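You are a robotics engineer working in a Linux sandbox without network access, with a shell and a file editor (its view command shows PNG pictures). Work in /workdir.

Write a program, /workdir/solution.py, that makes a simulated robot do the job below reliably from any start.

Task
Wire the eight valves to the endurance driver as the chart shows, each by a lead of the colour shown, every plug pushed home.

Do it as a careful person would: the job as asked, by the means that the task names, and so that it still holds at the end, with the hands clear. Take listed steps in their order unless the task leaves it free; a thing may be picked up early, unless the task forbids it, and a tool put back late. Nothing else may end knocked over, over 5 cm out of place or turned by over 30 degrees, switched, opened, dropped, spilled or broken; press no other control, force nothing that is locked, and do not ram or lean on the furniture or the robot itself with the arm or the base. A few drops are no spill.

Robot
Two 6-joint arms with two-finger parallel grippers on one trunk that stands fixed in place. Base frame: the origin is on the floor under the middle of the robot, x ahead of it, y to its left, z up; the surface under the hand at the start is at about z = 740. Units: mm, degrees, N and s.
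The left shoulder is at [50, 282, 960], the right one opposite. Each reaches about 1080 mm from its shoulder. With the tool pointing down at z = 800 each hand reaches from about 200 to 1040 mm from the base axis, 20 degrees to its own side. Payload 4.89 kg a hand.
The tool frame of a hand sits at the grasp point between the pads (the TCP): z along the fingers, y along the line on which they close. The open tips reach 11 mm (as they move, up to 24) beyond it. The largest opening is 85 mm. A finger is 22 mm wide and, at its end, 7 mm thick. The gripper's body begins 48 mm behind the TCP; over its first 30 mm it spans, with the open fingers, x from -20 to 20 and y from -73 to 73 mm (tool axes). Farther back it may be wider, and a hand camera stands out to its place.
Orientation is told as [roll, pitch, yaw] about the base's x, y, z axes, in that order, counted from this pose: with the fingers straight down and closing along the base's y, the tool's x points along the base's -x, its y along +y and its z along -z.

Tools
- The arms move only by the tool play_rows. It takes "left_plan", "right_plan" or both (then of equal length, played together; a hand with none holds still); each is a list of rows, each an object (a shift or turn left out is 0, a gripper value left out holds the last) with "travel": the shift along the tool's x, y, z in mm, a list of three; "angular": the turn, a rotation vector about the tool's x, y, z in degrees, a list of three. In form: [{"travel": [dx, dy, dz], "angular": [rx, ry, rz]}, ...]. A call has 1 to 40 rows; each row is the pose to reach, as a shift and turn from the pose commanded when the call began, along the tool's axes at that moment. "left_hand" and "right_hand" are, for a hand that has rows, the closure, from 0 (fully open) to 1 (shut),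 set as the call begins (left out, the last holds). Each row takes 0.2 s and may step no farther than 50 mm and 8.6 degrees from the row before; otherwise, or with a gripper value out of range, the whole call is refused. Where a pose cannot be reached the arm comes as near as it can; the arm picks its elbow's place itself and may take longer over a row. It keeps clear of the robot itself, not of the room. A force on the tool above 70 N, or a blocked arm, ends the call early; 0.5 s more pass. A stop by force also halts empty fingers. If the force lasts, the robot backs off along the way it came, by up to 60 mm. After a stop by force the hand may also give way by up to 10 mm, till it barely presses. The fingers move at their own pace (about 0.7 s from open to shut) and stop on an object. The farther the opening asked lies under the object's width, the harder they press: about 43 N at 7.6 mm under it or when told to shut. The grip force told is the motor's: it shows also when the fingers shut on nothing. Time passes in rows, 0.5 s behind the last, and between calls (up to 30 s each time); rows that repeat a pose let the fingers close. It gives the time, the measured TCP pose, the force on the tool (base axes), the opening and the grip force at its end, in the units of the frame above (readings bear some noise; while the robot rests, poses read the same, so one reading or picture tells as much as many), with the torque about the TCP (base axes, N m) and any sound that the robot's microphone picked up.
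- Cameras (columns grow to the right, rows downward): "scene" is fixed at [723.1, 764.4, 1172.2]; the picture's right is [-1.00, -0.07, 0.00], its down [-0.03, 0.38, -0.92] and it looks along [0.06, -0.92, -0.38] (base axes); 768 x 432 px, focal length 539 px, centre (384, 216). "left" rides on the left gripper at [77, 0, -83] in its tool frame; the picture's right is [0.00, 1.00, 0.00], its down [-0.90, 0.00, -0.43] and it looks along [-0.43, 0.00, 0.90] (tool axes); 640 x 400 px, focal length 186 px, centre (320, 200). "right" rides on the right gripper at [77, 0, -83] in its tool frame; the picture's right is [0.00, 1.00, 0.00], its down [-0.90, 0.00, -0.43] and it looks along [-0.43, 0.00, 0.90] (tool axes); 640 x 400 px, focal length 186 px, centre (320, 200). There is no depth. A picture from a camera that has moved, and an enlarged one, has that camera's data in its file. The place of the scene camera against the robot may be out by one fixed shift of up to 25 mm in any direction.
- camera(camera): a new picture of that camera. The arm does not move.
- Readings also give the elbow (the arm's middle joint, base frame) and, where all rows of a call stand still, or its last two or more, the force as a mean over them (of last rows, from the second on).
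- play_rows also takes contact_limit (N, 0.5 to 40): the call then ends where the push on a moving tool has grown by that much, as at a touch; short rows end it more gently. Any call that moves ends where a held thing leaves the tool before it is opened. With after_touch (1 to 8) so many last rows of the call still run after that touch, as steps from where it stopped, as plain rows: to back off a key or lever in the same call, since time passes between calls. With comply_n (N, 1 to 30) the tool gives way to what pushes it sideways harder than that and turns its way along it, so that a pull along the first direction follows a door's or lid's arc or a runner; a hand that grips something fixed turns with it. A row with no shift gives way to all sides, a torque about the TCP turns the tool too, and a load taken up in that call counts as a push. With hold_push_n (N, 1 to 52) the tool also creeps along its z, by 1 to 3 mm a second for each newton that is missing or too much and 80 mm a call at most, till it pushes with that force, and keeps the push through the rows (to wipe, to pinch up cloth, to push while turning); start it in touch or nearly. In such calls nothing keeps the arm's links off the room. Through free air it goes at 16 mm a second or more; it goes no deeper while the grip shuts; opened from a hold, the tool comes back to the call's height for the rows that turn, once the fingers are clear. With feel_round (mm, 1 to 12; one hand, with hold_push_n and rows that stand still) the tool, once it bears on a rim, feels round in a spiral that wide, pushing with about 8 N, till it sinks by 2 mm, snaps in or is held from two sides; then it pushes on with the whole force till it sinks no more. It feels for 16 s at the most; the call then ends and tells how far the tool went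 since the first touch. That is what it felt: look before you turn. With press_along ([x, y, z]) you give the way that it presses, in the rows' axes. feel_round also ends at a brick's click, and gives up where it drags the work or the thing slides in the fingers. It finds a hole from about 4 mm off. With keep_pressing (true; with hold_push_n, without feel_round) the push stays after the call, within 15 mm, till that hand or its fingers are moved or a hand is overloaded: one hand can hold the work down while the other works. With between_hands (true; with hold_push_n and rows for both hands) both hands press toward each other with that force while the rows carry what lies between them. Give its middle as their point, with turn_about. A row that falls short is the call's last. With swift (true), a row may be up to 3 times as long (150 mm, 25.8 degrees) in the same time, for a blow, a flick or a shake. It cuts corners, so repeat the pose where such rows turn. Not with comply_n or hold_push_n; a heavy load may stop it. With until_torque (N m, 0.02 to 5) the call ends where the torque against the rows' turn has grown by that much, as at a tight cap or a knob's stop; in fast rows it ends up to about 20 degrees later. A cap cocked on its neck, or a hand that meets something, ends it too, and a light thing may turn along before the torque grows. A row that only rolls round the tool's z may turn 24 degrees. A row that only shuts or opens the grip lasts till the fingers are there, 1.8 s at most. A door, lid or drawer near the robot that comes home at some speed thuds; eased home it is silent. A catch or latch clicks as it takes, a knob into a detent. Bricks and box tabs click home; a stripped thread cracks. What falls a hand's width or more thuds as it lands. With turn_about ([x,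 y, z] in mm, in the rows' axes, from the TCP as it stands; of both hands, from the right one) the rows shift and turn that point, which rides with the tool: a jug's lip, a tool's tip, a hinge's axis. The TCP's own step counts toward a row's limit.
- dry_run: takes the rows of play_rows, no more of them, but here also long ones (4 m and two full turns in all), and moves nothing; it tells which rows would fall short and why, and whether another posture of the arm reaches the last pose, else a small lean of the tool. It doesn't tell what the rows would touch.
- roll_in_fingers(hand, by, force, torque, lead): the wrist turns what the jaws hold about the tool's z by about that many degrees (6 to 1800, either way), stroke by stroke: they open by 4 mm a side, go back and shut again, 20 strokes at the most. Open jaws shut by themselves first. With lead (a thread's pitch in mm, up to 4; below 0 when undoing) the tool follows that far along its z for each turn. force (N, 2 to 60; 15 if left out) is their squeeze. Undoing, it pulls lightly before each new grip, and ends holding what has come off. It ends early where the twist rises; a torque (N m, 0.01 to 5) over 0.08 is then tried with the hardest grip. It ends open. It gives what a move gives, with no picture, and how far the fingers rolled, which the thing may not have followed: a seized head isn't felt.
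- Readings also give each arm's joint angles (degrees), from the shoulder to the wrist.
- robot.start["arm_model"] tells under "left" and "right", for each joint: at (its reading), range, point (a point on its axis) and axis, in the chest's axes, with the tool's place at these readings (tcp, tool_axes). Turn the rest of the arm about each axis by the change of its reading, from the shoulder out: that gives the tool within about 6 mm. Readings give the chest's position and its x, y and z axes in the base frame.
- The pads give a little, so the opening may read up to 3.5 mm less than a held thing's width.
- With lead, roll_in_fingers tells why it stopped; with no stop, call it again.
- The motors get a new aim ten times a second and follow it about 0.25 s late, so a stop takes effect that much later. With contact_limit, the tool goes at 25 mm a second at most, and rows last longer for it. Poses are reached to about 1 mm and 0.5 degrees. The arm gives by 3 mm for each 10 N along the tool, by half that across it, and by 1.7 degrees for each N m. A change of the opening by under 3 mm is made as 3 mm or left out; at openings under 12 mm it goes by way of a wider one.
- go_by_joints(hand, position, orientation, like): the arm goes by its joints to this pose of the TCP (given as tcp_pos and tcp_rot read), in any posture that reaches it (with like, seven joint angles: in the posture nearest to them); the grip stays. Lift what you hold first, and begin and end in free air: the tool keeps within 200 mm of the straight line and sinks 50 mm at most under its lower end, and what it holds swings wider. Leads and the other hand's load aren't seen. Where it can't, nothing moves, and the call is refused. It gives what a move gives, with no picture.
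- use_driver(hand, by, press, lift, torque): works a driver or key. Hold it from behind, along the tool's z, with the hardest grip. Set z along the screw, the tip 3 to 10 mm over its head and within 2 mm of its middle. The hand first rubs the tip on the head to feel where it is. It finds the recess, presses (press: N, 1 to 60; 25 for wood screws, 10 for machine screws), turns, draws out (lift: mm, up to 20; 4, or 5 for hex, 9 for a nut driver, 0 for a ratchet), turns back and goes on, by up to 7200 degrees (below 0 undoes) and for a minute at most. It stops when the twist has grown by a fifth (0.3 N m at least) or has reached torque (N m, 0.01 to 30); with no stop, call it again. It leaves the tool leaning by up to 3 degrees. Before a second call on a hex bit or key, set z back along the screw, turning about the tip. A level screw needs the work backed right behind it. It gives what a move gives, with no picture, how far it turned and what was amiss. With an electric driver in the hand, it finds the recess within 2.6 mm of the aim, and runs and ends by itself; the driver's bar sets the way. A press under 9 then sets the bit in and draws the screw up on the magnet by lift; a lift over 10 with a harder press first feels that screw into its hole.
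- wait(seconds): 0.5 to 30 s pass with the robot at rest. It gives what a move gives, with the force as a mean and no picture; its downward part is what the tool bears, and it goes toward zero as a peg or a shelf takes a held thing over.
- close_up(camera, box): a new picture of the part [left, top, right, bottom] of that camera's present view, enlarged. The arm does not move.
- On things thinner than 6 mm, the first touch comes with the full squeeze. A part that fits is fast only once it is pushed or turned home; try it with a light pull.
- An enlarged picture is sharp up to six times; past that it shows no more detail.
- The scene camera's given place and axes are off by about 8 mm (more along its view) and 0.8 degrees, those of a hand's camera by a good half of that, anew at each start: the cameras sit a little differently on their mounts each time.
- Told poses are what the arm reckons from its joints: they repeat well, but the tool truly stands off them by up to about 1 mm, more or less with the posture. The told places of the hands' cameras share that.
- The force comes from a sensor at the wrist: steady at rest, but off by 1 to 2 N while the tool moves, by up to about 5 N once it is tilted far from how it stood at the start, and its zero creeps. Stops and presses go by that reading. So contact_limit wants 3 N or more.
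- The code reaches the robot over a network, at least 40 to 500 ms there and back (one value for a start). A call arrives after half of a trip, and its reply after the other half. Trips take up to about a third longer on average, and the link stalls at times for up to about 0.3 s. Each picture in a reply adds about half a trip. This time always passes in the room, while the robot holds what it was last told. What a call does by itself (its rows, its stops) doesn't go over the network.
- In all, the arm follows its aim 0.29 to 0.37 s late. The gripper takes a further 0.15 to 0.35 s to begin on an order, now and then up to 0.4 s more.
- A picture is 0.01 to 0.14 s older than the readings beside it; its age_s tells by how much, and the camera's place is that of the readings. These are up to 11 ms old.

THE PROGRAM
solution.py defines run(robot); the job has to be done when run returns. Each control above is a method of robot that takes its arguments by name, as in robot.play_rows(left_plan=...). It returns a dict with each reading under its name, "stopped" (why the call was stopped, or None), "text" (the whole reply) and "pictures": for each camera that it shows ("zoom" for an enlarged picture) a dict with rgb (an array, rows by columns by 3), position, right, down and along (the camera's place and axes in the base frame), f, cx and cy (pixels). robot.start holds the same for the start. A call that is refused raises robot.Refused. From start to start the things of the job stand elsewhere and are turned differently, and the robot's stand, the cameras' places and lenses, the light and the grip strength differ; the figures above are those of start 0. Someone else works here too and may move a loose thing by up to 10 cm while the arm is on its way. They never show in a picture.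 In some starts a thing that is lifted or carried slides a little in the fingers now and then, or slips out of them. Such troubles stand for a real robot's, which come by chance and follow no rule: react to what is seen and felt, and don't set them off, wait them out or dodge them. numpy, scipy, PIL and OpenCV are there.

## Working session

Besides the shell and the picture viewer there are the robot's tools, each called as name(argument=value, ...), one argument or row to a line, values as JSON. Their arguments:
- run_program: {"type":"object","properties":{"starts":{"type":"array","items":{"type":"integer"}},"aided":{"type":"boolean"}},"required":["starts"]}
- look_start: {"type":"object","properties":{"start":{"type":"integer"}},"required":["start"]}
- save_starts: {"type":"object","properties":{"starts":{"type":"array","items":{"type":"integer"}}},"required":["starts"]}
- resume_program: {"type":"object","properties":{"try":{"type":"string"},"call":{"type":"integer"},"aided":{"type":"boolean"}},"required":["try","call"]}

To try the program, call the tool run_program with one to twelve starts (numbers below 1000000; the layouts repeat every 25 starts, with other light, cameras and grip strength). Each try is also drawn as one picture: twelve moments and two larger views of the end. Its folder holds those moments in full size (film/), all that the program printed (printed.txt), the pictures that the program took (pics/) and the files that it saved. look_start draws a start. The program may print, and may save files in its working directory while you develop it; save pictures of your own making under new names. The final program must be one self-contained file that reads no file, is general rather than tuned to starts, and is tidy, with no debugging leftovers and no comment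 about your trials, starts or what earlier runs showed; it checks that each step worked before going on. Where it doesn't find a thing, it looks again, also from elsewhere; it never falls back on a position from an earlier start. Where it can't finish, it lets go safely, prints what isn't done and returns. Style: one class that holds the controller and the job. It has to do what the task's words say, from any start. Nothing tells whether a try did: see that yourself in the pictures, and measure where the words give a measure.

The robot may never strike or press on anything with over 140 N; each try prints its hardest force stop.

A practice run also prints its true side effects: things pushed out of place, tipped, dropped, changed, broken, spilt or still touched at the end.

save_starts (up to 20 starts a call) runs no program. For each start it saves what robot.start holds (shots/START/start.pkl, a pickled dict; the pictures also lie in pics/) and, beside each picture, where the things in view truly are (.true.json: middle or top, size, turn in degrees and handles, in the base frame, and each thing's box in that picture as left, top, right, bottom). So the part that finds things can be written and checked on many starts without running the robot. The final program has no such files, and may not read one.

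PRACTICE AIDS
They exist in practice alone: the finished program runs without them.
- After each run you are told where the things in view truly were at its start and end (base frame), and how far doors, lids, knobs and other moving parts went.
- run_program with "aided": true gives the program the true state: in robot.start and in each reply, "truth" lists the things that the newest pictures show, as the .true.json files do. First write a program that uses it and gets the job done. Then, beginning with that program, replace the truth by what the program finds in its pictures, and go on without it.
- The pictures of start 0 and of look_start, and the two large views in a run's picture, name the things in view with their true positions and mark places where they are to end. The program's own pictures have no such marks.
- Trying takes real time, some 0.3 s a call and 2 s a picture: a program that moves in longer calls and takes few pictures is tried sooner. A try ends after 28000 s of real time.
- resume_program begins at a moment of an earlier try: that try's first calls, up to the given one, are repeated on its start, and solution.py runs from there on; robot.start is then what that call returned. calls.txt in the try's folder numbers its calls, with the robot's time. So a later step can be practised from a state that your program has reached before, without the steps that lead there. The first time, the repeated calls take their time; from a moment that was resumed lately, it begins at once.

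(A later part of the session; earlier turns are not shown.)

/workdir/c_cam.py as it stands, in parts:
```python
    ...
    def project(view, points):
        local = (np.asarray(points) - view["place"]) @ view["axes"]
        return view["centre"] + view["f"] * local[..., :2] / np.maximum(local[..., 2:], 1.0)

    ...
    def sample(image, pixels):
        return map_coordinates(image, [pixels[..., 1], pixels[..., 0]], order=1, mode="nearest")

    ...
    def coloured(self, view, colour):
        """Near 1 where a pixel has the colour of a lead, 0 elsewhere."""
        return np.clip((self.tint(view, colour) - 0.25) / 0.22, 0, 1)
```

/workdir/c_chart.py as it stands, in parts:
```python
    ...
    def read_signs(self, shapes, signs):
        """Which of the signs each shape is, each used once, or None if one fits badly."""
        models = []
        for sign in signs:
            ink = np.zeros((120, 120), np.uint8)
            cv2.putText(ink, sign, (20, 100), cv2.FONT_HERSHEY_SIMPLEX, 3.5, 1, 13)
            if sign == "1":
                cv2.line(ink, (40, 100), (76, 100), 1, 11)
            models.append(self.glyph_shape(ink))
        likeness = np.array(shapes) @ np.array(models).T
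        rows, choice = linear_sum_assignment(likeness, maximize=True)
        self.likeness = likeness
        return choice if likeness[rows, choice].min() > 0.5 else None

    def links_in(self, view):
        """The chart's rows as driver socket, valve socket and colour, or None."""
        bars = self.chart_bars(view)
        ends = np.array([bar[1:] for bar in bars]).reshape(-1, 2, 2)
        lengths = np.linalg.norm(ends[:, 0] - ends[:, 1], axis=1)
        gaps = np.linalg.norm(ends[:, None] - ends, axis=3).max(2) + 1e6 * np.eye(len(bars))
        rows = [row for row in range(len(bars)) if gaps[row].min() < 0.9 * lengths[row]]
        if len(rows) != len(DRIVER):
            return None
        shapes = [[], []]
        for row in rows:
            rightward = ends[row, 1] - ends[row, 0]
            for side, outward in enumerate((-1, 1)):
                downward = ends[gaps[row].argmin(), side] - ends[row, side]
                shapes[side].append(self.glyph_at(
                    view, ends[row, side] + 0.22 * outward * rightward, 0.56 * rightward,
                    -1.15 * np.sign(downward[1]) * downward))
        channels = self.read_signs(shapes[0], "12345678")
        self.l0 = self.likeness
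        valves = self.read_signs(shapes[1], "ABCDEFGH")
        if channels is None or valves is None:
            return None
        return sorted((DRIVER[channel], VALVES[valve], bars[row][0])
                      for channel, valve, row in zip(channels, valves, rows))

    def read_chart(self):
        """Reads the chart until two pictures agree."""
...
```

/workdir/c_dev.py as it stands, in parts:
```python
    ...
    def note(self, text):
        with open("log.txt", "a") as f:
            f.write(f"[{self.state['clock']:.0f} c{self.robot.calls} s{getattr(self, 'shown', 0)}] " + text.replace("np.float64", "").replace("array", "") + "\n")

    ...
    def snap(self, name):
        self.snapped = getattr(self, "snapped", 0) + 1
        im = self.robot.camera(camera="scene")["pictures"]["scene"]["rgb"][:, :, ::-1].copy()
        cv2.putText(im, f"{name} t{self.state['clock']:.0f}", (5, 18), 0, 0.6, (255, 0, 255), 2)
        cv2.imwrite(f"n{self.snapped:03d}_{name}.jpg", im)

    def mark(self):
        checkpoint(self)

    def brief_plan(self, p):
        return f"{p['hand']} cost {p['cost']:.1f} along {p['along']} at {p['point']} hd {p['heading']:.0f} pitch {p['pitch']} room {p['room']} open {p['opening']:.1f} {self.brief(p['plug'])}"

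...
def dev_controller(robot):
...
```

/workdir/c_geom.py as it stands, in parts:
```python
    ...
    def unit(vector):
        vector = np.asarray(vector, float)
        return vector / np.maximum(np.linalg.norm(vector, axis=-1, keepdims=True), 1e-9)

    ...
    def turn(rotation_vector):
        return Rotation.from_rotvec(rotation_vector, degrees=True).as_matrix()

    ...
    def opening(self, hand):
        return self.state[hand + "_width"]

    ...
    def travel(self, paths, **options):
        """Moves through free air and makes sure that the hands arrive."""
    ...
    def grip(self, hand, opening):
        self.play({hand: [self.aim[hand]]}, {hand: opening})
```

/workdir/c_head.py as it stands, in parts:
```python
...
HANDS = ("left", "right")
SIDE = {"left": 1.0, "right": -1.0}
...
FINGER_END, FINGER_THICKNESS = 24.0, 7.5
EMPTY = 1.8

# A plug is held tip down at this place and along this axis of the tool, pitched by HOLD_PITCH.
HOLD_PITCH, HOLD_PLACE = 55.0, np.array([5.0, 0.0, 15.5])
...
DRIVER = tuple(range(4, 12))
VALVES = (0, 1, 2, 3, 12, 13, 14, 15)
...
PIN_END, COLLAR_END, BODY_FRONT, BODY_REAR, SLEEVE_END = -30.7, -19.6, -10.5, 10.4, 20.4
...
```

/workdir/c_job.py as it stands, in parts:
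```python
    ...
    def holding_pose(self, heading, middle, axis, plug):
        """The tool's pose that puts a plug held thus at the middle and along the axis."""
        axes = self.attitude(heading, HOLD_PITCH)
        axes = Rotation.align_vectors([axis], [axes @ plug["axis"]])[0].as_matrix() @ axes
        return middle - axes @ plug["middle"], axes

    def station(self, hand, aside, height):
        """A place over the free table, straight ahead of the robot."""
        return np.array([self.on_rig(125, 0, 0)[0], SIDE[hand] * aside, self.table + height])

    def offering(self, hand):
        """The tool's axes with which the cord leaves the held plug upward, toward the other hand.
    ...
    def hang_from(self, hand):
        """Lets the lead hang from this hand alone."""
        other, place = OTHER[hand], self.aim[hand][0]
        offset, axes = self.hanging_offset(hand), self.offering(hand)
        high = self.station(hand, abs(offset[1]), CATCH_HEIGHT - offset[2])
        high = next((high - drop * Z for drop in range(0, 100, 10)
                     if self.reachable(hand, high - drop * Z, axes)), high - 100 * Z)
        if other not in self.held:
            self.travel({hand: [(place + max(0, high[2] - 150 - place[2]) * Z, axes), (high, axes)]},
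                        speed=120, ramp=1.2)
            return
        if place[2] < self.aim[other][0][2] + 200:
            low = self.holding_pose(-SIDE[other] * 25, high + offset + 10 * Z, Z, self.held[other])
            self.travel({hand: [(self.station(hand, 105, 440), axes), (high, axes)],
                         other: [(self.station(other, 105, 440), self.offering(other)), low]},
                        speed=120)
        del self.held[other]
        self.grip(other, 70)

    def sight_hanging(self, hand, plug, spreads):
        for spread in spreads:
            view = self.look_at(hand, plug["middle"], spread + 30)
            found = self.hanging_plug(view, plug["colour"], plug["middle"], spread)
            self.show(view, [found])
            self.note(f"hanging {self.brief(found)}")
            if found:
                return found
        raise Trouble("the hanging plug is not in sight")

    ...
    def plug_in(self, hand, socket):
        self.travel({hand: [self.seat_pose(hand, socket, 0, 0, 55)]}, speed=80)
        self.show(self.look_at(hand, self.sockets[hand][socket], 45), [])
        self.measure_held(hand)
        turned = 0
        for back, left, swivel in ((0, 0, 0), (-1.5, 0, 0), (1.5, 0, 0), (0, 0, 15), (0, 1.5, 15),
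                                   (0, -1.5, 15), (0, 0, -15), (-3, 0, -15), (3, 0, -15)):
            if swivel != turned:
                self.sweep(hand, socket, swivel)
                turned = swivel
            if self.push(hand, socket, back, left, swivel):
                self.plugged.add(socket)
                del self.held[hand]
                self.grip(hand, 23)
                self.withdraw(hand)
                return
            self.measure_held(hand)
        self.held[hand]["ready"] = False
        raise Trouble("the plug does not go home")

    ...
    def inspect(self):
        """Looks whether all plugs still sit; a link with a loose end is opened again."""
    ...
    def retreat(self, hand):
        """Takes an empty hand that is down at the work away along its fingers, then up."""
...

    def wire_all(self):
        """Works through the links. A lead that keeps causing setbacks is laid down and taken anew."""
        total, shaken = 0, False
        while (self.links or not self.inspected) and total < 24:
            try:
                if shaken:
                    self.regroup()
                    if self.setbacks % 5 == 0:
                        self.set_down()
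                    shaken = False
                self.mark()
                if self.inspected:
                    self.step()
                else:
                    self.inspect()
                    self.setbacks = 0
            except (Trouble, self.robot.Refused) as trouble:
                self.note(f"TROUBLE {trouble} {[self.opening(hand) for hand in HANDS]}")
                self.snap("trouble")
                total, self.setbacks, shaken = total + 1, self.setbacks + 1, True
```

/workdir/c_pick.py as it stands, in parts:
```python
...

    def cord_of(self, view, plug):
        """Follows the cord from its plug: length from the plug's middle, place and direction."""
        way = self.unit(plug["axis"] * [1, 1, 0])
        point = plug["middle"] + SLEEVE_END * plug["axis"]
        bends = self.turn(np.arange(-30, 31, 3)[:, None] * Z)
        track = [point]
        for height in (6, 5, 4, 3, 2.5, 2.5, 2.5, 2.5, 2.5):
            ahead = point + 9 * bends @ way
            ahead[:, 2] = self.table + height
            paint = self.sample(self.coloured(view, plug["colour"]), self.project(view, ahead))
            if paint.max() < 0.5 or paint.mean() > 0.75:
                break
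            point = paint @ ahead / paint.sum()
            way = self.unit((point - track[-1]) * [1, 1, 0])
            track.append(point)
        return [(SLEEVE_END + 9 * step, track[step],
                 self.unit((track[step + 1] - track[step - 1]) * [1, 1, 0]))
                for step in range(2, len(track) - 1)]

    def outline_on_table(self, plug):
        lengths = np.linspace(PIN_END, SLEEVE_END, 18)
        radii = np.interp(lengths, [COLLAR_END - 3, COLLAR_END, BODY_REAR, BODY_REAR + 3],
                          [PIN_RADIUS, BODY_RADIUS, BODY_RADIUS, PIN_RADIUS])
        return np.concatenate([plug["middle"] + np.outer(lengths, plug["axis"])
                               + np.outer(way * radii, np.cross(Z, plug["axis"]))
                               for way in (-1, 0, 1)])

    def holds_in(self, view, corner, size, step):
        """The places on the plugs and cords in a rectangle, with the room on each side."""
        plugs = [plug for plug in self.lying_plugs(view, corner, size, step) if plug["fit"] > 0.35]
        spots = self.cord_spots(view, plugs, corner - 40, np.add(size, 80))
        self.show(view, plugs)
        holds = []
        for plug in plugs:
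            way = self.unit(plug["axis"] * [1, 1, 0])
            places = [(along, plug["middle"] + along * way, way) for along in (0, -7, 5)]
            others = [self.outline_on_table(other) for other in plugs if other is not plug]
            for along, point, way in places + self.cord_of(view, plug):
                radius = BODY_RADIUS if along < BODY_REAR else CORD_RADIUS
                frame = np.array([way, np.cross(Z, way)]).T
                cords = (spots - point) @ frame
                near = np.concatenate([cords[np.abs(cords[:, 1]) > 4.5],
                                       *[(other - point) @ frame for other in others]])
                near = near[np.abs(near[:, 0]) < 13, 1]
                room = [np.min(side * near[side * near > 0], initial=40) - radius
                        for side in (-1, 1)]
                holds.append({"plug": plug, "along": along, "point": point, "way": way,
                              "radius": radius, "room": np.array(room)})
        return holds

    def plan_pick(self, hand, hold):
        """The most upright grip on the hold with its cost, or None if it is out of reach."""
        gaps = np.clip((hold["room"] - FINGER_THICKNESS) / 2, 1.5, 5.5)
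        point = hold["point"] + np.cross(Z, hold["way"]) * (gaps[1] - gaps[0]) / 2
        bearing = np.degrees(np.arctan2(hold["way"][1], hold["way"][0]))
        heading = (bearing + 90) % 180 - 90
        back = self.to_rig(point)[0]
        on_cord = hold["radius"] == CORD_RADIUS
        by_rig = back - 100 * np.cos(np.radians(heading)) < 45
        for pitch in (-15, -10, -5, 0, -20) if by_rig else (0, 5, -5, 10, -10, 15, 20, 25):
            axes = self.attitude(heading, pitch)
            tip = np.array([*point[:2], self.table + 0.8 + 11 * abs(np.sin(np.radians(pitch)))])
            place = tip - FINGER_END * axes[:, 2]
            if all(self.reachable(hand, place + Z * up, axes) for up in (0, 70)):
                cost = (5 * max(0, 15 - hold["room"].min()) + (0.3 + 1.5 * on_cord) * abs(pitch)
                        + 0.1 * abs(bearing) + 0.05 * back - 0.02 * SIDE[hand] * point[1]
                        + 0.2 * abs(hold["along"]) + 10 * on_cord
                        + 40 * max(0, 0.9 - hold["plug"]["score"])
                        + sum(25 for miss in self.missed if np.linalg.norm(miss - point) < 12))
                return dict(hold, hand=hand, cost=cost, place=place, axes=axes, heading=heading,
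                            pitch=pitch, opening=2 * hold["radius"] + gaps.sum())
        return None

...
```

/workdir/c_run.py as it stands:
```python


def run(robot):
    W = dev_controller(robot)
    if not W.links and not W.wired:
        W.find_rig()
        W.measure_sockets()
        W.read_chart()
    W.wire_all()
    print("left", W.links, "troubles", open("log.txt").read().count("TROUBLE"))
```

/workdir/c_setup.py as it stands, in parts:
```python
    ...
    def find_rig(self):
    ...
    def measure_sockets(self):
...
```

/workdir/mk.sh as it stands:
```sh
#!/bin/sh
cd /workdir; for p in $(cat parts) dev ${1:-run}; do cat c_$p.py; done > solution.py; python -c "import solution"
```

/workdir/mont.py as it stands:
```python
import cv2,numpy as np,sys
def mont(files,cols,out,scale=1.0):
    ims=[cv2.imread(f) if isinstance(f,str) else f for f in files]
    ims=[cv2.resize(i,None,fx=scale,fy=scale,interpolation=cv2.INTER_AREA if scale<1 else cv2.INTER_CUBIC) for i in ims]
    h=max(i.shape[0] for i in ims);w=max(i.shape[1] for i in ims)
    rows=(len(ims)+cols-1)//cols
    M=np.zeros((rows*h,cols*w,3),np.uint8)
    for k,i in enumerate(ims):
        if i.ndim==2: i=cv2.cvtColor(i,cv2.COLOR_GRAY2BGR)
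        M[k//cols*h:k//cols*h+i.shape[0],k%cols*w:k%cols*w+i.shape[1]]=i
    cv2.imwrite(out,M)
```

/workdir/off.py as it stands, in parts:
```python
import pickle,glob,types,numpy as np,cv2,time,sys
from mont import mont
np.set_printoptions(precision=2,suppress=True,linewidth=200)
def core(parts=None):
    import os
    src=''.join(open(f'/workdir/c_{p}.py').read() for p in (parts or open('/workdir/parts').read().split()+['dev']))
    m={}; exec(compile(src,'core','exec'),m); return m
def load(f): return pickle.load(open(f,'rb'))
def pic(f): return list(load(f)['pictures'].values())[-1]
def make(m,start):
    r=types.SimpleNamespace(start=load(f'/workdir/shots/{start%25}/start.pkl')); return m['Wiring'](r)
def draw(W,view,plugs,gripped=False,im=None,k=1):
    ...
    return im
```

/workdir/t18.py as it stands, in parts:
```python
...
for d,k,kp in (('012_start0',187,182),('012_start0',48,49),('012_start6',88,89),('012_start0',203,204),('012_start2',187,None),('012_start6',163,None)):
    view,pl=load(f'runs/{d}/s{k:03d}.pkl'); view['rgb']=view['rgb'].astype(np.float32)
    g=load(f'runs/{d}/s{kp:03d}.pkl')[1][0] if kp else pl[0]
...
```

View /workdir/v/a.png

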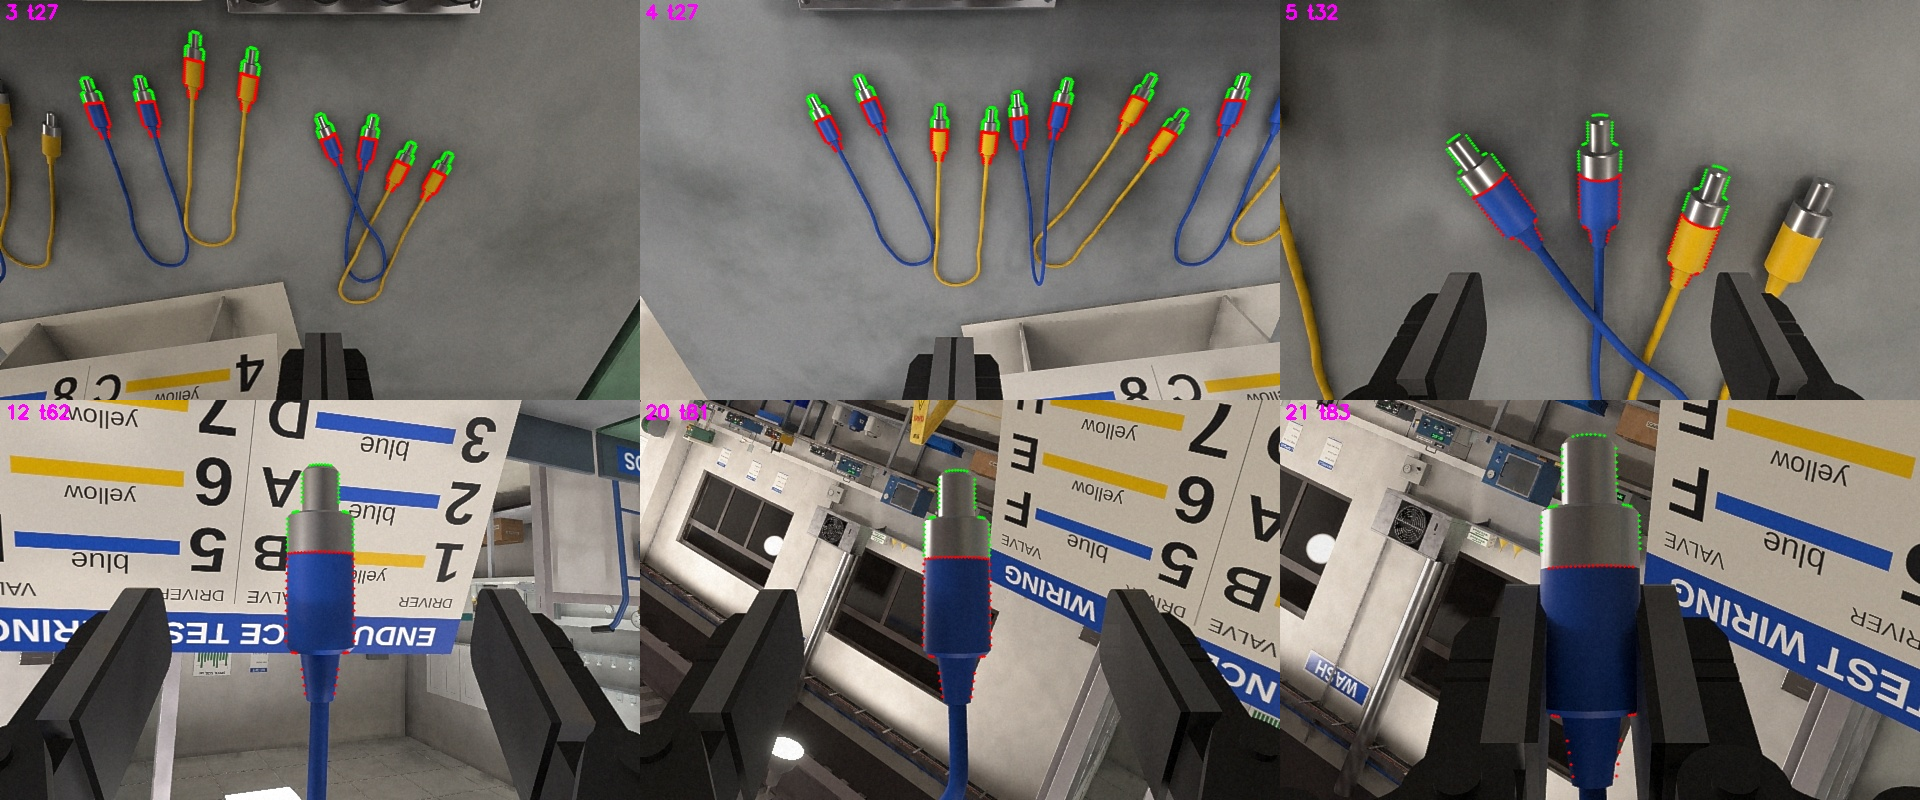

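```bash
cd /workdir && python - <<'E'
s=open('c_pick.py').read()
a=s.index("    def cord_of"); b=s.index("    def outline_on_table")
s=s[:a]+'''    def cord_of(self, view, plug):
        """Follows the cord from its plug until it has turned aside or is lost.

        Gives points 9 mm apart and how far the cord has turned to the left.
        """
        way = self.unit(plug["axis"] * [1, 1, 0])
        track, turned = [plug["middle"] + SLEEVE_END * plug["axis"]], 0.0
        bends = np.arange(-45, 46, 3)
        while len(track) < 24 and abs(turned) < 75:
            ahead = track[-1] + 9 * self.turn(np.outer(bends, Z)) @ way
            ahead[:, 2] = self.table + max(7 - len(track), 2.5)
            paint = self.sample(self.coloured(view, plug["colour"]), self.project(view, ahead))
            if paint.max() < 0.5:
                break
            nearest = bends[np.argmax(paint - np.abs(bends) / 100)]
            bend = np.average(bends, weights=paint * (np.abs(bends - nearest) < 25))
            way, turned = self.turn(Z * bend) @ way, turned + bend
            track.append(np.array([*(track[-1] + 9 * way)[:2], ahead[0, 2]]))
        return np.array(track), turned

'''+s[b:]
s=s.replace('''            others = [self.outline_on_table(other) for other in plugs if other is not plug]
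            for along, point, way in places + self.cord_of(view, plug):
''','''            track, plug["bend"] = self.cord_of(view, plug)
            places += [(SLEEVE_END + 9 * step, track[step],
                        self.unit((track[step + 1] - track[step - 1]) * [1, 1, 0]))
                       for step in range(2, min(len(track) - 1, 9))]
            others = [self.outline_on_table(other) for other in plugs if other is not plug]
            for along, point, way in places:
''')
open('c_pick.py','w').write(s)
E
cat > t20.py <<'E'
from off import *
import re
m=core(); ims=[]
for d in sorted(glob.glob('runs/016_start*')+glob.glob('runs/012_start[1256]')):
    st=int(d.split('start')[1]); W=make(m,st)
    for k in (3,4):
        view,plugs=load(f'{d}/s{k:03d}.pkl'); view['rgb']=view['rgb'].astype(np.float32)
        im=draw(W,view,[])
        for p in plugs:
            tr,t=W.cord_of(view,p)
            px=W.project(view,tr)
            for q in px: cv2.circle(im,tuple(int(v) for v in q),1,(0,0,255) if t>0 else (0,255,0),-1)
            cv2.putText(im,f'{t:.0f}',tuple(int(v) for v in W.project(view,p['middle']-40*p['axis'])),0,0.45,(255,255,255),1)
        ims.append(im[:330])
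mont(ims[:12],3,'v/a.png');mont(ims[12:],3,'v/b.png')
E
python t20.py
```

```text
(no output)
```

View /workdir/v/a.png

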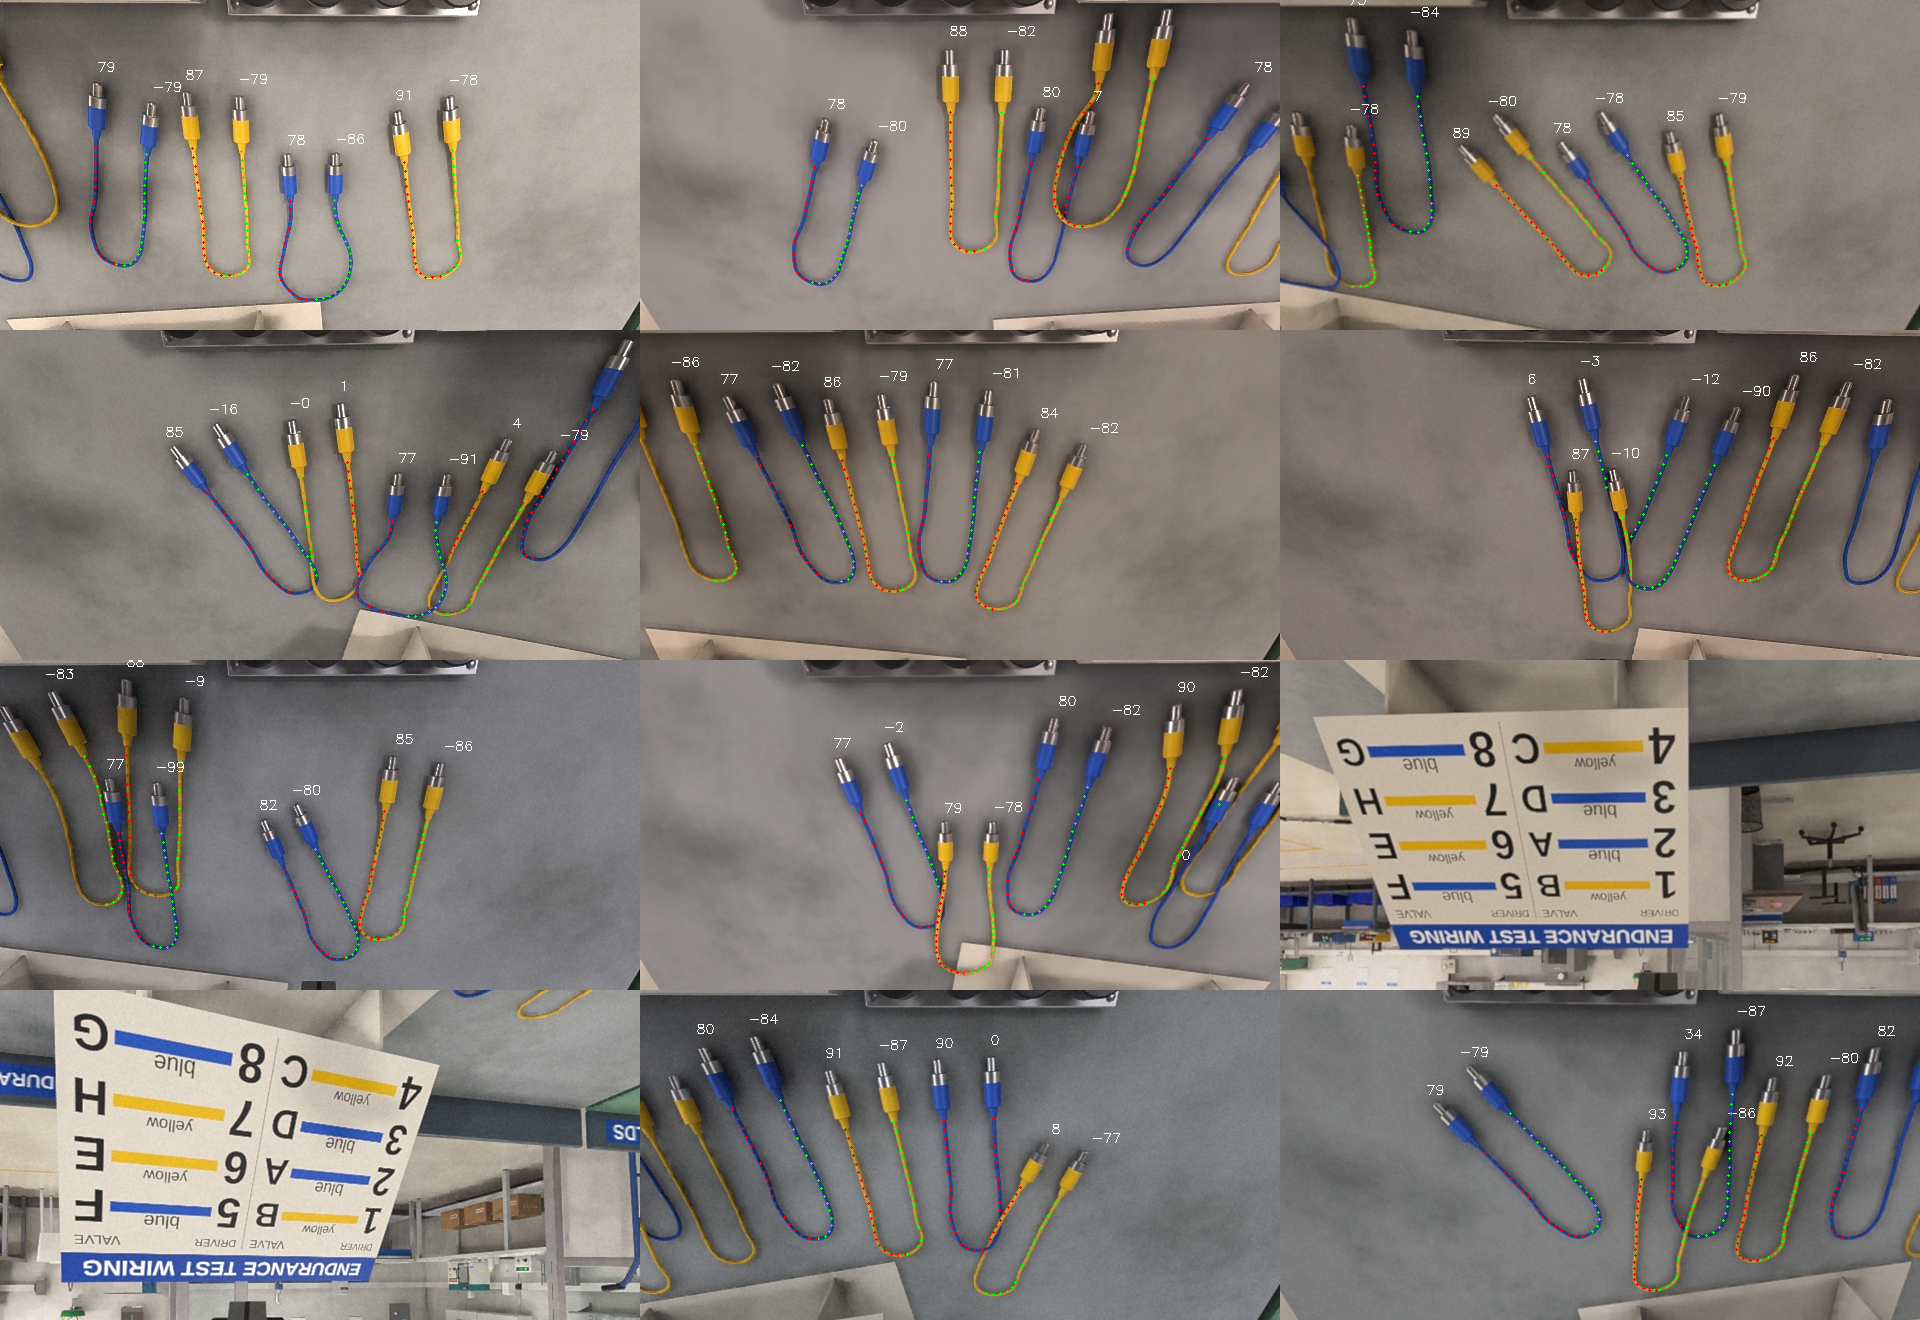

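```bash
cd /workdir && python - <<'E'
s=open('c_pick.py').read()
s=s.replace('''                        + 40 * max(0, 0.9 - hold["plug"]["score"])
''','''                        + 40 * max(0, 0.9 - hold["plug"]["score"])
                        + 15 * (1 + SIDE[hand] * np.clip(hold["plug"]["bend"] / 75, -1, 1))
''')
s=s.replace('''        """The most upright grip on the hold with its cost, or None if it is out of reach."""''','''        """The most upright grip on the hold with its cost, or None if it is out of reach.

        A cord keeps its bend: taken so that it bends toward the other hand, it will
        later loop behind the sockets, out of the way.
        """''')
open('c_pick.py','w').write(s)
s=open('c_dev.py').read()
s=s.replace("room {p['room']} open","room {p['room']} bend {p['plug']['bend']:.0f} open")
open('c_dev.py','w').write(s)
E
tail -28 runs/016_start3/log.txt | cut -c1-220; ls runs/016_start3/film; ls runs/016_start3 | grep -E "^(n|s)" | tail -8; for s in 4 7 9; do tail -6 runs/016_start$s/log.txt | cut -c1-200; done
```

```text
[853 c552 s213] TROUBLE a finger landed on something [22.0, 0.0]
[855 c554 s213] regroup [22.0, 0.0] []
[860 c556 s213] STEP (5, 0, 'blue') held [] ready [] plugged [1, 2, 3, 4, 6, 7, 8, 9, 10, 11, 12, 13, 14, 15]
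[862 c559 s215] survey left cost 75.6 along 38.4 at [887.37 283.14 745.09] hd 29 pitch 0 room [37.9  5.2] open 11.2 blue [855.37 262.45 745.63] [ 0.82  0.57 -0.03] tip [830.23 244.86 746.54] s0.83 f0.64
[866 c561 s216] hover left cost 74.5 along 38.4 at [887.34 283.31 745.09] hd 30 pitch 0 room [37.9  5.1] open 11.2 blue [855.37 262.42 746.88] [ 0.82  0.58 -0.  ] tip [830.32 244.67 746.93] s0.87 f0.69
[871 c564 s216] down [0.05 0.32 1.51] None
[872 c565 s216] width 2.3
[878 c567 s216] STEP (5, 0, 'blue') held ['left'] ready [] plugged [1, 2, 3, 4, 6, 7, 8, 9, 10, 11, 12, 13, 14, 15]
[887 c570 s217] hanging blue [ 866.99   16.12 1016.72] [ 0.05 -0.03  1.  ] tip [865.53  16.97 986.07] s1.00 f0.96
[887 c571 s218] hanging blue [ 860.53    1.32 1016.95] [0.06 0.03 1.  ] tip [858.77   0.53 986.31] s1.00 f0.96
[887 c572 s219] hanging blue [ 862.81   13.82 1016.13] [ 0.08 -0.01  1.  ] tip [860.36  14.03 985.53] s1.00 f0.88
[890 c574 s220] hanging blue [ 858.62    5.86 1016.54] [0.06 0.01 1.  ] tip [856.64   5.67 985.91] s1.00 f0.95
[890 c575 s221] hanging blue [ 862.5    11.79 1016.49] [ 0.05 -0.02  1.  ] tip [861.09  12.47 985.83] s1.00 f0.95
[890 c576 s222] hanging blue [ 861.54    2.33 1016.51] [0.05 0.02 1.  ] tip [860.07   1.84 985.85] s1.00 f0.92
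[896 c578 s223] hanging blue [ 865.47    8.67 1016.17] [ 0.04 -0.    1.  ] tip [864.16   8.74 985.5 ] s1.00 f0.95
[896 c579 s224] hanging blue [ 858.24    7.8  1016.09] [ 0.06 -0.    1.  ] tip [856.32   7.88 985.45] s1.00 f0.96
[896 c580 s225] hanging blue [ 863.63    7.32 1016.19] [ 0.04 -0.    1.  ] tip [862.34   7.33 985.52] s1.00 f0.95
[902 c582 s226] hanging blue [ 858.8     6.28 1016.16] [ 0.05 -0.    1.  ] tip [857.23   6.29 985.5 ] s1.00 f0.92
[902 c583 s227] hanging blue [ 863.37    9.64 1016.06] [ 0.05 -0.01  1.  ] tip [861.93   9.87 985.39] s1.00 f0.96
[902 c584 s228] hanging blue [ 858.68    6.21 1016.12] [0.05 0.   1.  ] tip [857.2    6.21 985.46] s1.00 f0.93
[907 c586 s229] hanging blue [ 861.8     8.1  1015.98] [0.06 0.   1.  ] tip [860.07   8.08 985.32] s1.00 f0.93
[907 c587 s230] hanging blue [ 861.48    8.02 1016.01] [ 0.05 -0.    1.  ] tip [859.8    8.08 985.35] s1.00 f0.94
[907 c588 s231] hanging blue [ 861.57    8.02 1015.96] [0.06 0.   1.  ] tip [859.81   8.02 985.31] s1.00 f0.93
[910 c590 s232] hanging blue [ 860.77    7.99 1016.07] [ 0.05 -0.01  1.  ] tip [859.31   8.18 985.4 ] s0.94 f0.92
[913 c592 s233] held right blue [ 4.87  0.32 14.05] [-0.81 -0.   -0.59] tip [29.73  0.36 32.07] s0.00 f0.96 width 14.0
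[913 c592 s233] STEP (5, 0, 'blue') held ['left', 'right'] ready ['right'] plugged [1, 2, 3, 4, 6, 7, 8, 9, 10, 11, 12, 13, 14, 15]
[924 c597 s234] hanging blue [ 726.61   32.44 1026.8 ] [ 0.22 -0.42  0.88] tip [719.88  45.22 999.71] s0.77 f0.65
[924 c598 s235] hanging None
00_0s.png
01_43s.png
02_96s.png
03_145s.png
04_211s.png
05_304s.png
06_450s.png
07_551s.png
08_649s.png
09_757s.png
10_841s.png
11_926s.png
s232.pkl
s233.jpg
s233.pkl
s234.jpg
s234.pkl
s235.jpg
s235.pkl
solution.py
[569 c329 s130] hanging yellow [ 887.54   -4.88 1042.72] [0.05 0.02 1.  ] tip [ 886.08   -5.63 1012.06] s1.00 f0.93
[569 c330 s131] hanging yellow [ 887.76   -4.87 1042.79] [0.05 0.02 1.  ] tip [ 886.21   -5.62 1012.13] s1.00 f0.91
[569 c331 s132] hanging yellow [ 887.86   -4.92 1042.72] [0.05 0.02 1.  ] tip [ 886.27   -5.65 1012.06] s1.00 f0.91
[573 c333 s133] hanging yellow [ 887.43   -4.66 1042.53] [0.05 0.02 1.  ] tip [ 885.88   -5.32 1011.88] s1.00 f1.00
[576 c335 s134] held left yellow [ 6.57 -0.34 15.64] [-0.82 -0.   -0.57] tip [31.8  -0.34 33.13] s1.00 f0.99 width 14.1
[576 c335 s134] STEP (7, 2, 'yellow') held ['right', 'left'] ready ['left'] plugged [1, 3, 4, 6, 9, 11, 12, 14]
[519 c323 s126] hanging yellow [ 886.77    1.67 1042.66] [0.02 0.06 1.  ] tip [ 886.18   -0.33 1012.03] s1.00 f0.96
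[519 c324 s127] hanging yellow [ 886.57    1.52 1042.74] [0.02 0.06 1.  ] tip [ 886.09   -0.44 1012.11] s1.00 f0.96
[519 c325 s128] hanging yellow [ 886.63    1.54 1042.72] [0.02 0.06 1.  ] tip [ 886.07   -0.43 1012.08] s1.00 f0.96
[522 c327 s129] hanging yellow [ 886.56    1.71 1042.96] [0.02 0.07 1.  ] tip [ 885.95   -0.3  1012.33] s1.00 f0.97
[525 c329 s130] held right yellow [ 4.54 -0.43 15.35] [-0.82  0.01 -0.57] tip [29.77 -0.66 32.85] s0.92 f0.97 width 14.0
[525 c329 s130] STEP (4, 1, 'yellow') held ['left', 'right'] ready ['right'] plugged [3, 6, 8, 9, 11, 12, 13, 14]
[426 c269 s107] hanging yellow [ 854.79    7.15 1051.4 ] [0.51 0.24 0.83] tip [ 839.27   -0.26 1025.97] s1.00 f0.92
[426 c270 s108] hanging yellow [ 854.22    6.05 1051.18] [0.51 0.24 0.82] tip [ 838.45   -1.22 1025.86] s0.98 f0.91
[426 c271 s109] hanging yellow [ 854.19    6.2  1051.41] [0.5  0.25 0.83] tip [ 838.91   -1.51 1025.92] s0.98 f0.91
[430 c273 s110] hanging yellow [ 855.28    5.6  1050.8 ] [0.49 0.25 0.83] tip [ 840.16   -2.   1025.18] s1.00 f0.94
[430 c274 s111] hanging yellow [ 855.13    5.66 1050.83] [0.49 0.25 0.83] tip [ 839.98   -1.91 1025.23] s1.00 f0.97
[430 c275 s112] hanging yellow [ 855.13    5.67 1050.85] [0.49 0.25 0.83] tip [ 839.98   -1.89 1025.24] s1.00 f0.94
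```

```bash
cd /workdir && python - <<'E'
from mont import mont
mont([f'runs/016_start3/s{i:03d}.jpg' for i in (216,234,235)]+['runs/016_start3/film/11_926s.png','runs/016_start3/s147.jpg',sorted(__import__('glob').glob('runs/016_start3/n*trouble.jpg'))[0]],3,'v/a.png',1.0)
E
ls runs/016_start3/pics | tail -3; grep -B8 -A3 "slipped" runs/016_start3/log.txt runs/016_start8/log.txt | cut -c1-240
```

```text
642_zoom.png
643_zoom.json
643_zoom.png
runs/016_start3/log.txt-[571 c371 s143] seated {1: 1.0, 2: 1.0, 3: 1.0, 4: 1.0, 6: 0.77, 7: 1.0}
runs/016_start3/log.txt-[571 c372 s144] seated {9: 1.0, 11: 1.0, 12: 1.0, 14: 1.0}
runs/016_start3/log.txt-[571 c373 s144] STEP (8, 13, 'blue') held [] ready [] plugged [1, 2, 3, 4, 6, 7, 9, 11, 12, 14]
runs/016_start3/log.txt-[574 c376 s146] survey right cost 7.6 along 0 at [ 829.89 -149.08  746.5 ] hd 2 pitch -15 room [32.52 32.52] open 26.0 blue [ 829.89 -149.08  746.5 ] [ 1.    0.03 -0.03] tip [ 799.22 -149.93  747.4 ] s0.97 f0.76
runs/016_start3/log.txt-[579 c378 s147] hover right cost 7.5 along 0 at [ 829.68 -149.02  747.19] hd 1 pitch -15 room [27.45 32.52] open 26.0 blue [ 829.68 -149.02  747.19] [ 1.    0.01 -0.02] tip [ 798.99 -149.35  747.86] s1.00 f0.72
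runs/016_start3/log.txt-[584 c381 s147] down [ 0.31  0.16 -0.22] None
runs/016_start3/log.txt-[586 c382 s147] width 14.0
runs/016_start3/log.txt-[588 c383 s0] SOUND ['heard: thud']
runs/016_start3/log.txt:[588 c383 s147] TROUBLE the lead slipped out of the fingers [0.0, 0.0]
runs/016_start3/log.txt-[592 c386 s147] regroup [0.0, 0.0] []
runs/016_start3/log.txt-[596 c388 s147] STEP (8, 13, 'blue') held [] ready [] plugged [1, 2, 3, 4, 6, 7, 9, 11, 12, 14]
runs/016_start3/log.txt-[598 c391 s149] survey left cost 8.2 along 0 at [837.45 174.22 746.01] hd 8 pitch -15 room [32.52 32.52] open 26.0 yellow [837.45 174.22 746.01] [0.98 0.14 0.12] tip [807.28 169.84 742.36] s1.00 f0.63
--
runs/016_start8/log.txt-[767 c554 s219] hanging yellow [ 876.14   -0.02 1045.15] [-0.12 -0.    0.99] tip [ 879.87   -0.01 1014.68] s1.00 f0.78
runs/016_start8/log.txt-[767 c555 s220] hanging yellow [ 888.29   -5.21 1044.18] [ 0.04 -0.05  1.  ] tip [ 887.08   -3.55 1013.54] s1.00 f0.96
runs/016_start8/log.txt-[770 c557 s221] hanging yellow [ 885.42   -3.65 1044.38] [ 0.02 -0.04  1.  ] tip [ 884.78   -2.32 1013.72] s1.00 f0.97
runs/016_start8/log.txt-[770 c558 s222] hanging yellow [ 885.46   -3.67 1044.52] [ 0.02 -0.04  1.  ] tip [ 884.97   -2.45 1013.85] s1.00 f0.97
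runs/016_start8/log.txt-[770 c559 s223] hanging yellow [ 885.55   -3.74 1044.44] [ 0.02 -0.04  1.  ] tip [ 884.86   -2.43 1013.77] s1.00 f0.98
runs/016_start8/log.txt-[772 c561 s224] hanging yellow [ 885.65   -4.02 1044.43] [ 0.04 -0.05  1.  ] tip [ 884.47   -2.6  1013.79] s1.00 f0.92
runs/016_start8/log.txt-[774 c563 s225] held left yellow [ 5.22 -0.37 15.27] [-0.83  0.   -0.56] tip [30.59 -0.43 32.55] s0.92 f0.99 width 13.9
runs/016_start8/log.txt-[774 c563 s225] STEP (10, 15, 'yellow') held ['right', 'left'] ready ['left'] plugged [0, 1, 2, 3, 4, 5, 6, 7, 8, 9, 11, 12, 13, 14]
runs/016_start8/log.txt:[778 c564 s225] TROUBLE the lead slipped out of the fingers [0.0, 13.9]
runs/016_start8/log.txt-[782 c568 s225] regroup [0.0, 13.9] ['right']
runs/016_start8/log.txt-[787 c570 s225] STEP (10, 15, 'yellow') held ['right'] ready [] plugged [0, 1, 2, 3, 4, 5, 6, 7, 8, 9, 11, 12, 13, 14]
runs/016_start8/log.txt-[793 c573 s226] hanging yellow [ 890.89  -23.97 1039.05] [-0.09  0.07  0.99] tip [ 893.56  -26.03 1008.54] s1.00 f0.97
```

View /workdir/v/a.png

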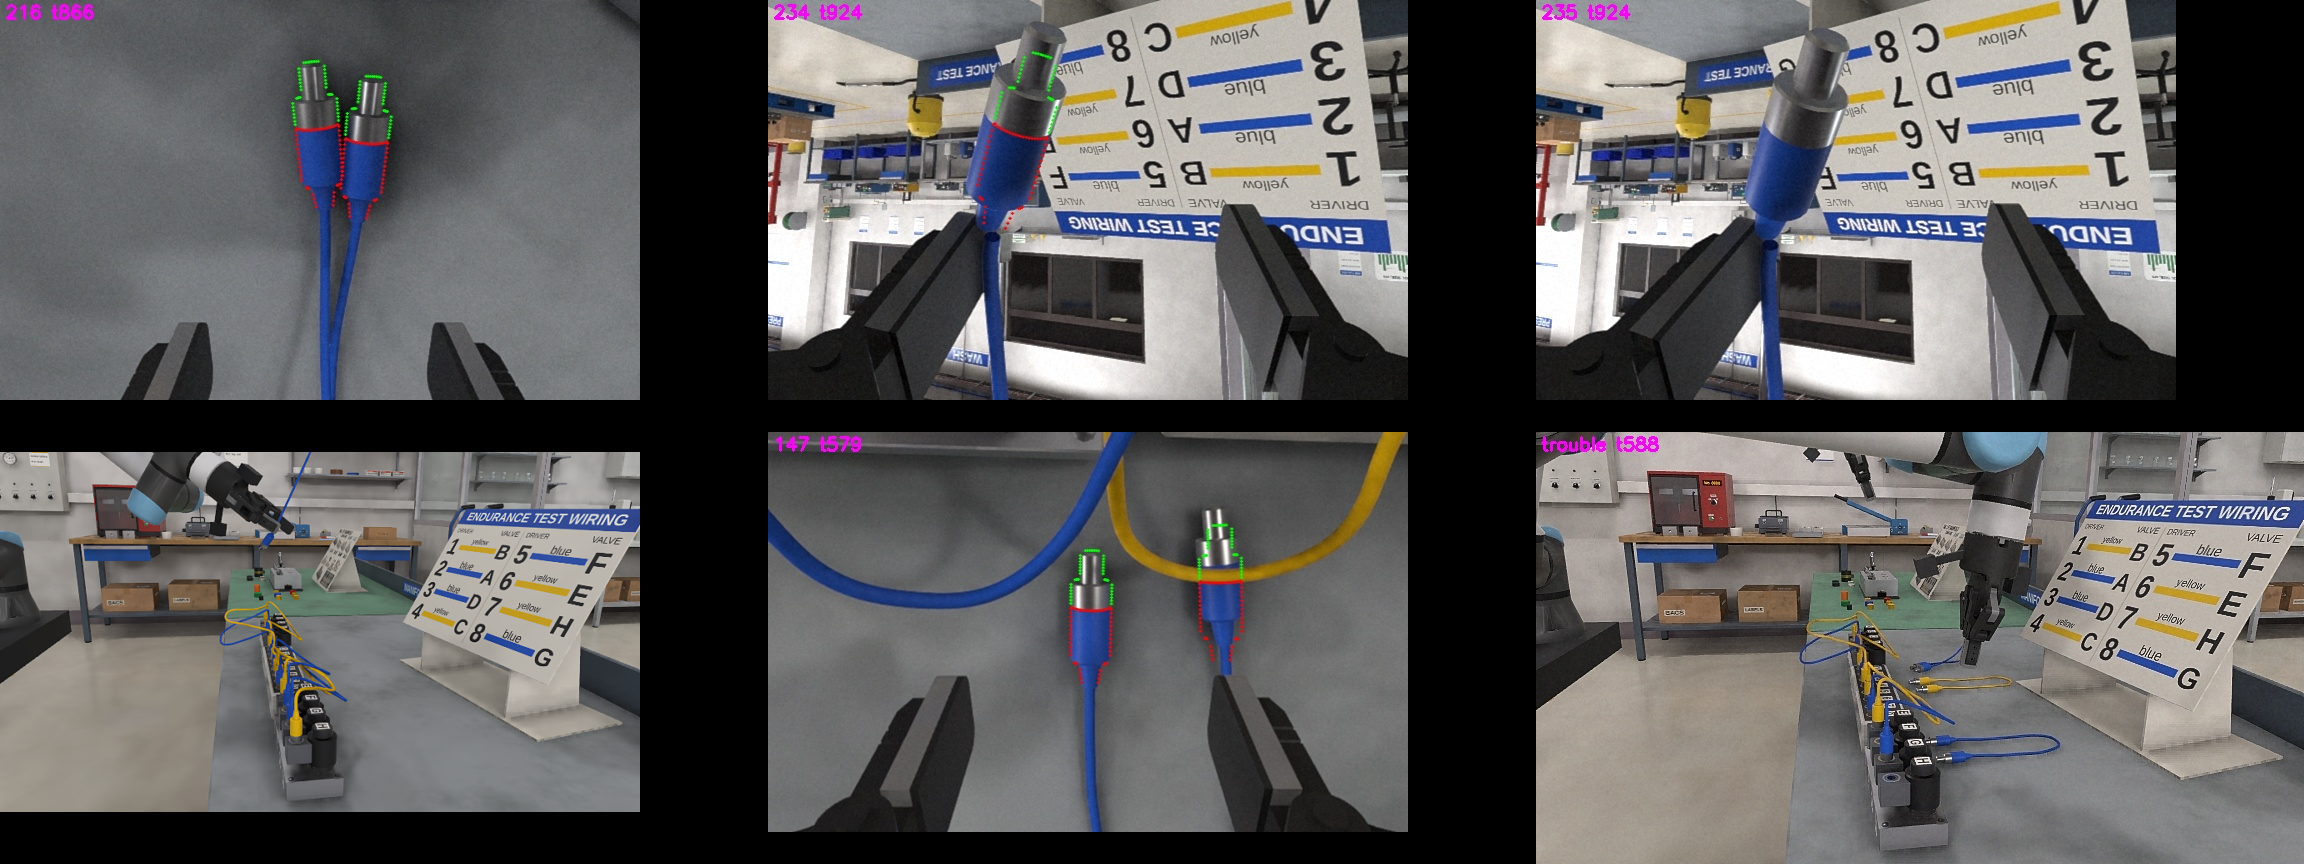

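```bash
cd /workdir && python - <<'E'
s=open('c_job.py').read()
old=s[s.index("        if place[2] < self.aim[other][0][2] + 200:"):s.index("    def sight_hanging")]
new='''        if place[2] < self.aim[other][0][2] + 200:
            lower = self.held[other]
            low = self.holding_pose(-SIDE[other] * 25, high + offset + (10 + lower["along"]) * Z, Z,
                                    lower)
            self.travel({hand: [(self.station(hand, 105, 440), axes), (high, axes)],
                         other: [(self.station(other, 105, 440), self.offering(other)), low]},
                        speed=120)
        drop = 35 + self.held.pop(other)["along"]
        self.grip(other, 70)
        place, axes = self.aim[other]
        self.travel({other: [(place - 45 * self.unit(axes[:, 2] * [1, 1, 0]) - drop * Z, axes)]})

'''
s=s.replace(old,new)
old=s[s.index("    def wire_all"):]
new='''    def carry_on(self):
        """Works from the present state to the end of the job, or to the next setback."""
        if not self.links and not self.wired:
            self.find_rig()
            self.measure_sockets()
            self.read_chart()
        while self.links or not self.inspected:
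            self.mark()
            if self.inspected:
                self.step()
            else:
                self.inspect()
                self.setbacks = 0

    def attempt(self, *stages):
        """Runs the stages in turn and tells whether all of them worked."""
        try:
            for stage in stages:
                stage()
        except (Trouble, ValueError, self.robot.Refused) as trouble:
            print("Setback:", trouble)
            self.note(f"TROUBLE {trouble!r} {[self.opening(hand) for hand in HANDS]}")
            self.snap("trouble")
            self.setbacks += 1
            return False
        return True

    def report(self):
        if not self.links and not self.wired:
            print("Not done: no valve is wired.")
        for channel, valve, colour in self.links:
            print(f"Not done: channel {DRIVER.index(channel) + 1} to valve "
                  f"{'ABCDEFGH'[VALVES.index(valve)]} with a {colour} lead.")
        if not self.inspected:
            print("Not done: the last check that every plug still sits.")

    def work(self):
        """Does the job. A lead that keeps causing setbacks is laid down and taken anew."""
        recovery = []
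        for _ in range(MOST_SETBACKS):
            if self.attempt(*recovery, self.carry_on):
                print("All eight valves are wired.")
                return
            recovery = [self.regroup] + [self.set_down] * (self.setbacks % 5 == 0)
        if not self.attempt(self.regroup, self.set_down):
            self.attempt(self.let_go, self.regroup)
        self.report()
'''
s=s.replace(old,new)
s=s.replace('''            del self.held[hand]
            self.grip(hand, 50)
            self.retreat(hand)
''','''            self.let_go()
            self.retreat(hand)

    def let_go(self):
        hands, self.held = list(self.held), {}
        for hand in hands:
            self.grip(hand, 50)
''')
open('c_job.py','w').write(s)
s=open('c_head.py').read()
s=s.replace("EMPTY = 1.8\n","EMPTY = 1.8\nMOST_SETBACKS = 30\n")
open('c_head.py','w').write(s)
open('c_run.py','w').write('''

def run(robot):
    W = dev_controller(robot)
    W.work()
''')
s=open('c_chart.py').read()
s=s.replace("        self.likeness = likeness\n","").replace("        self.l0 = self.likeness\n","")
open('c_chart.py','w').write(s)
E
./mk.sh
```

```text
(no output)
```

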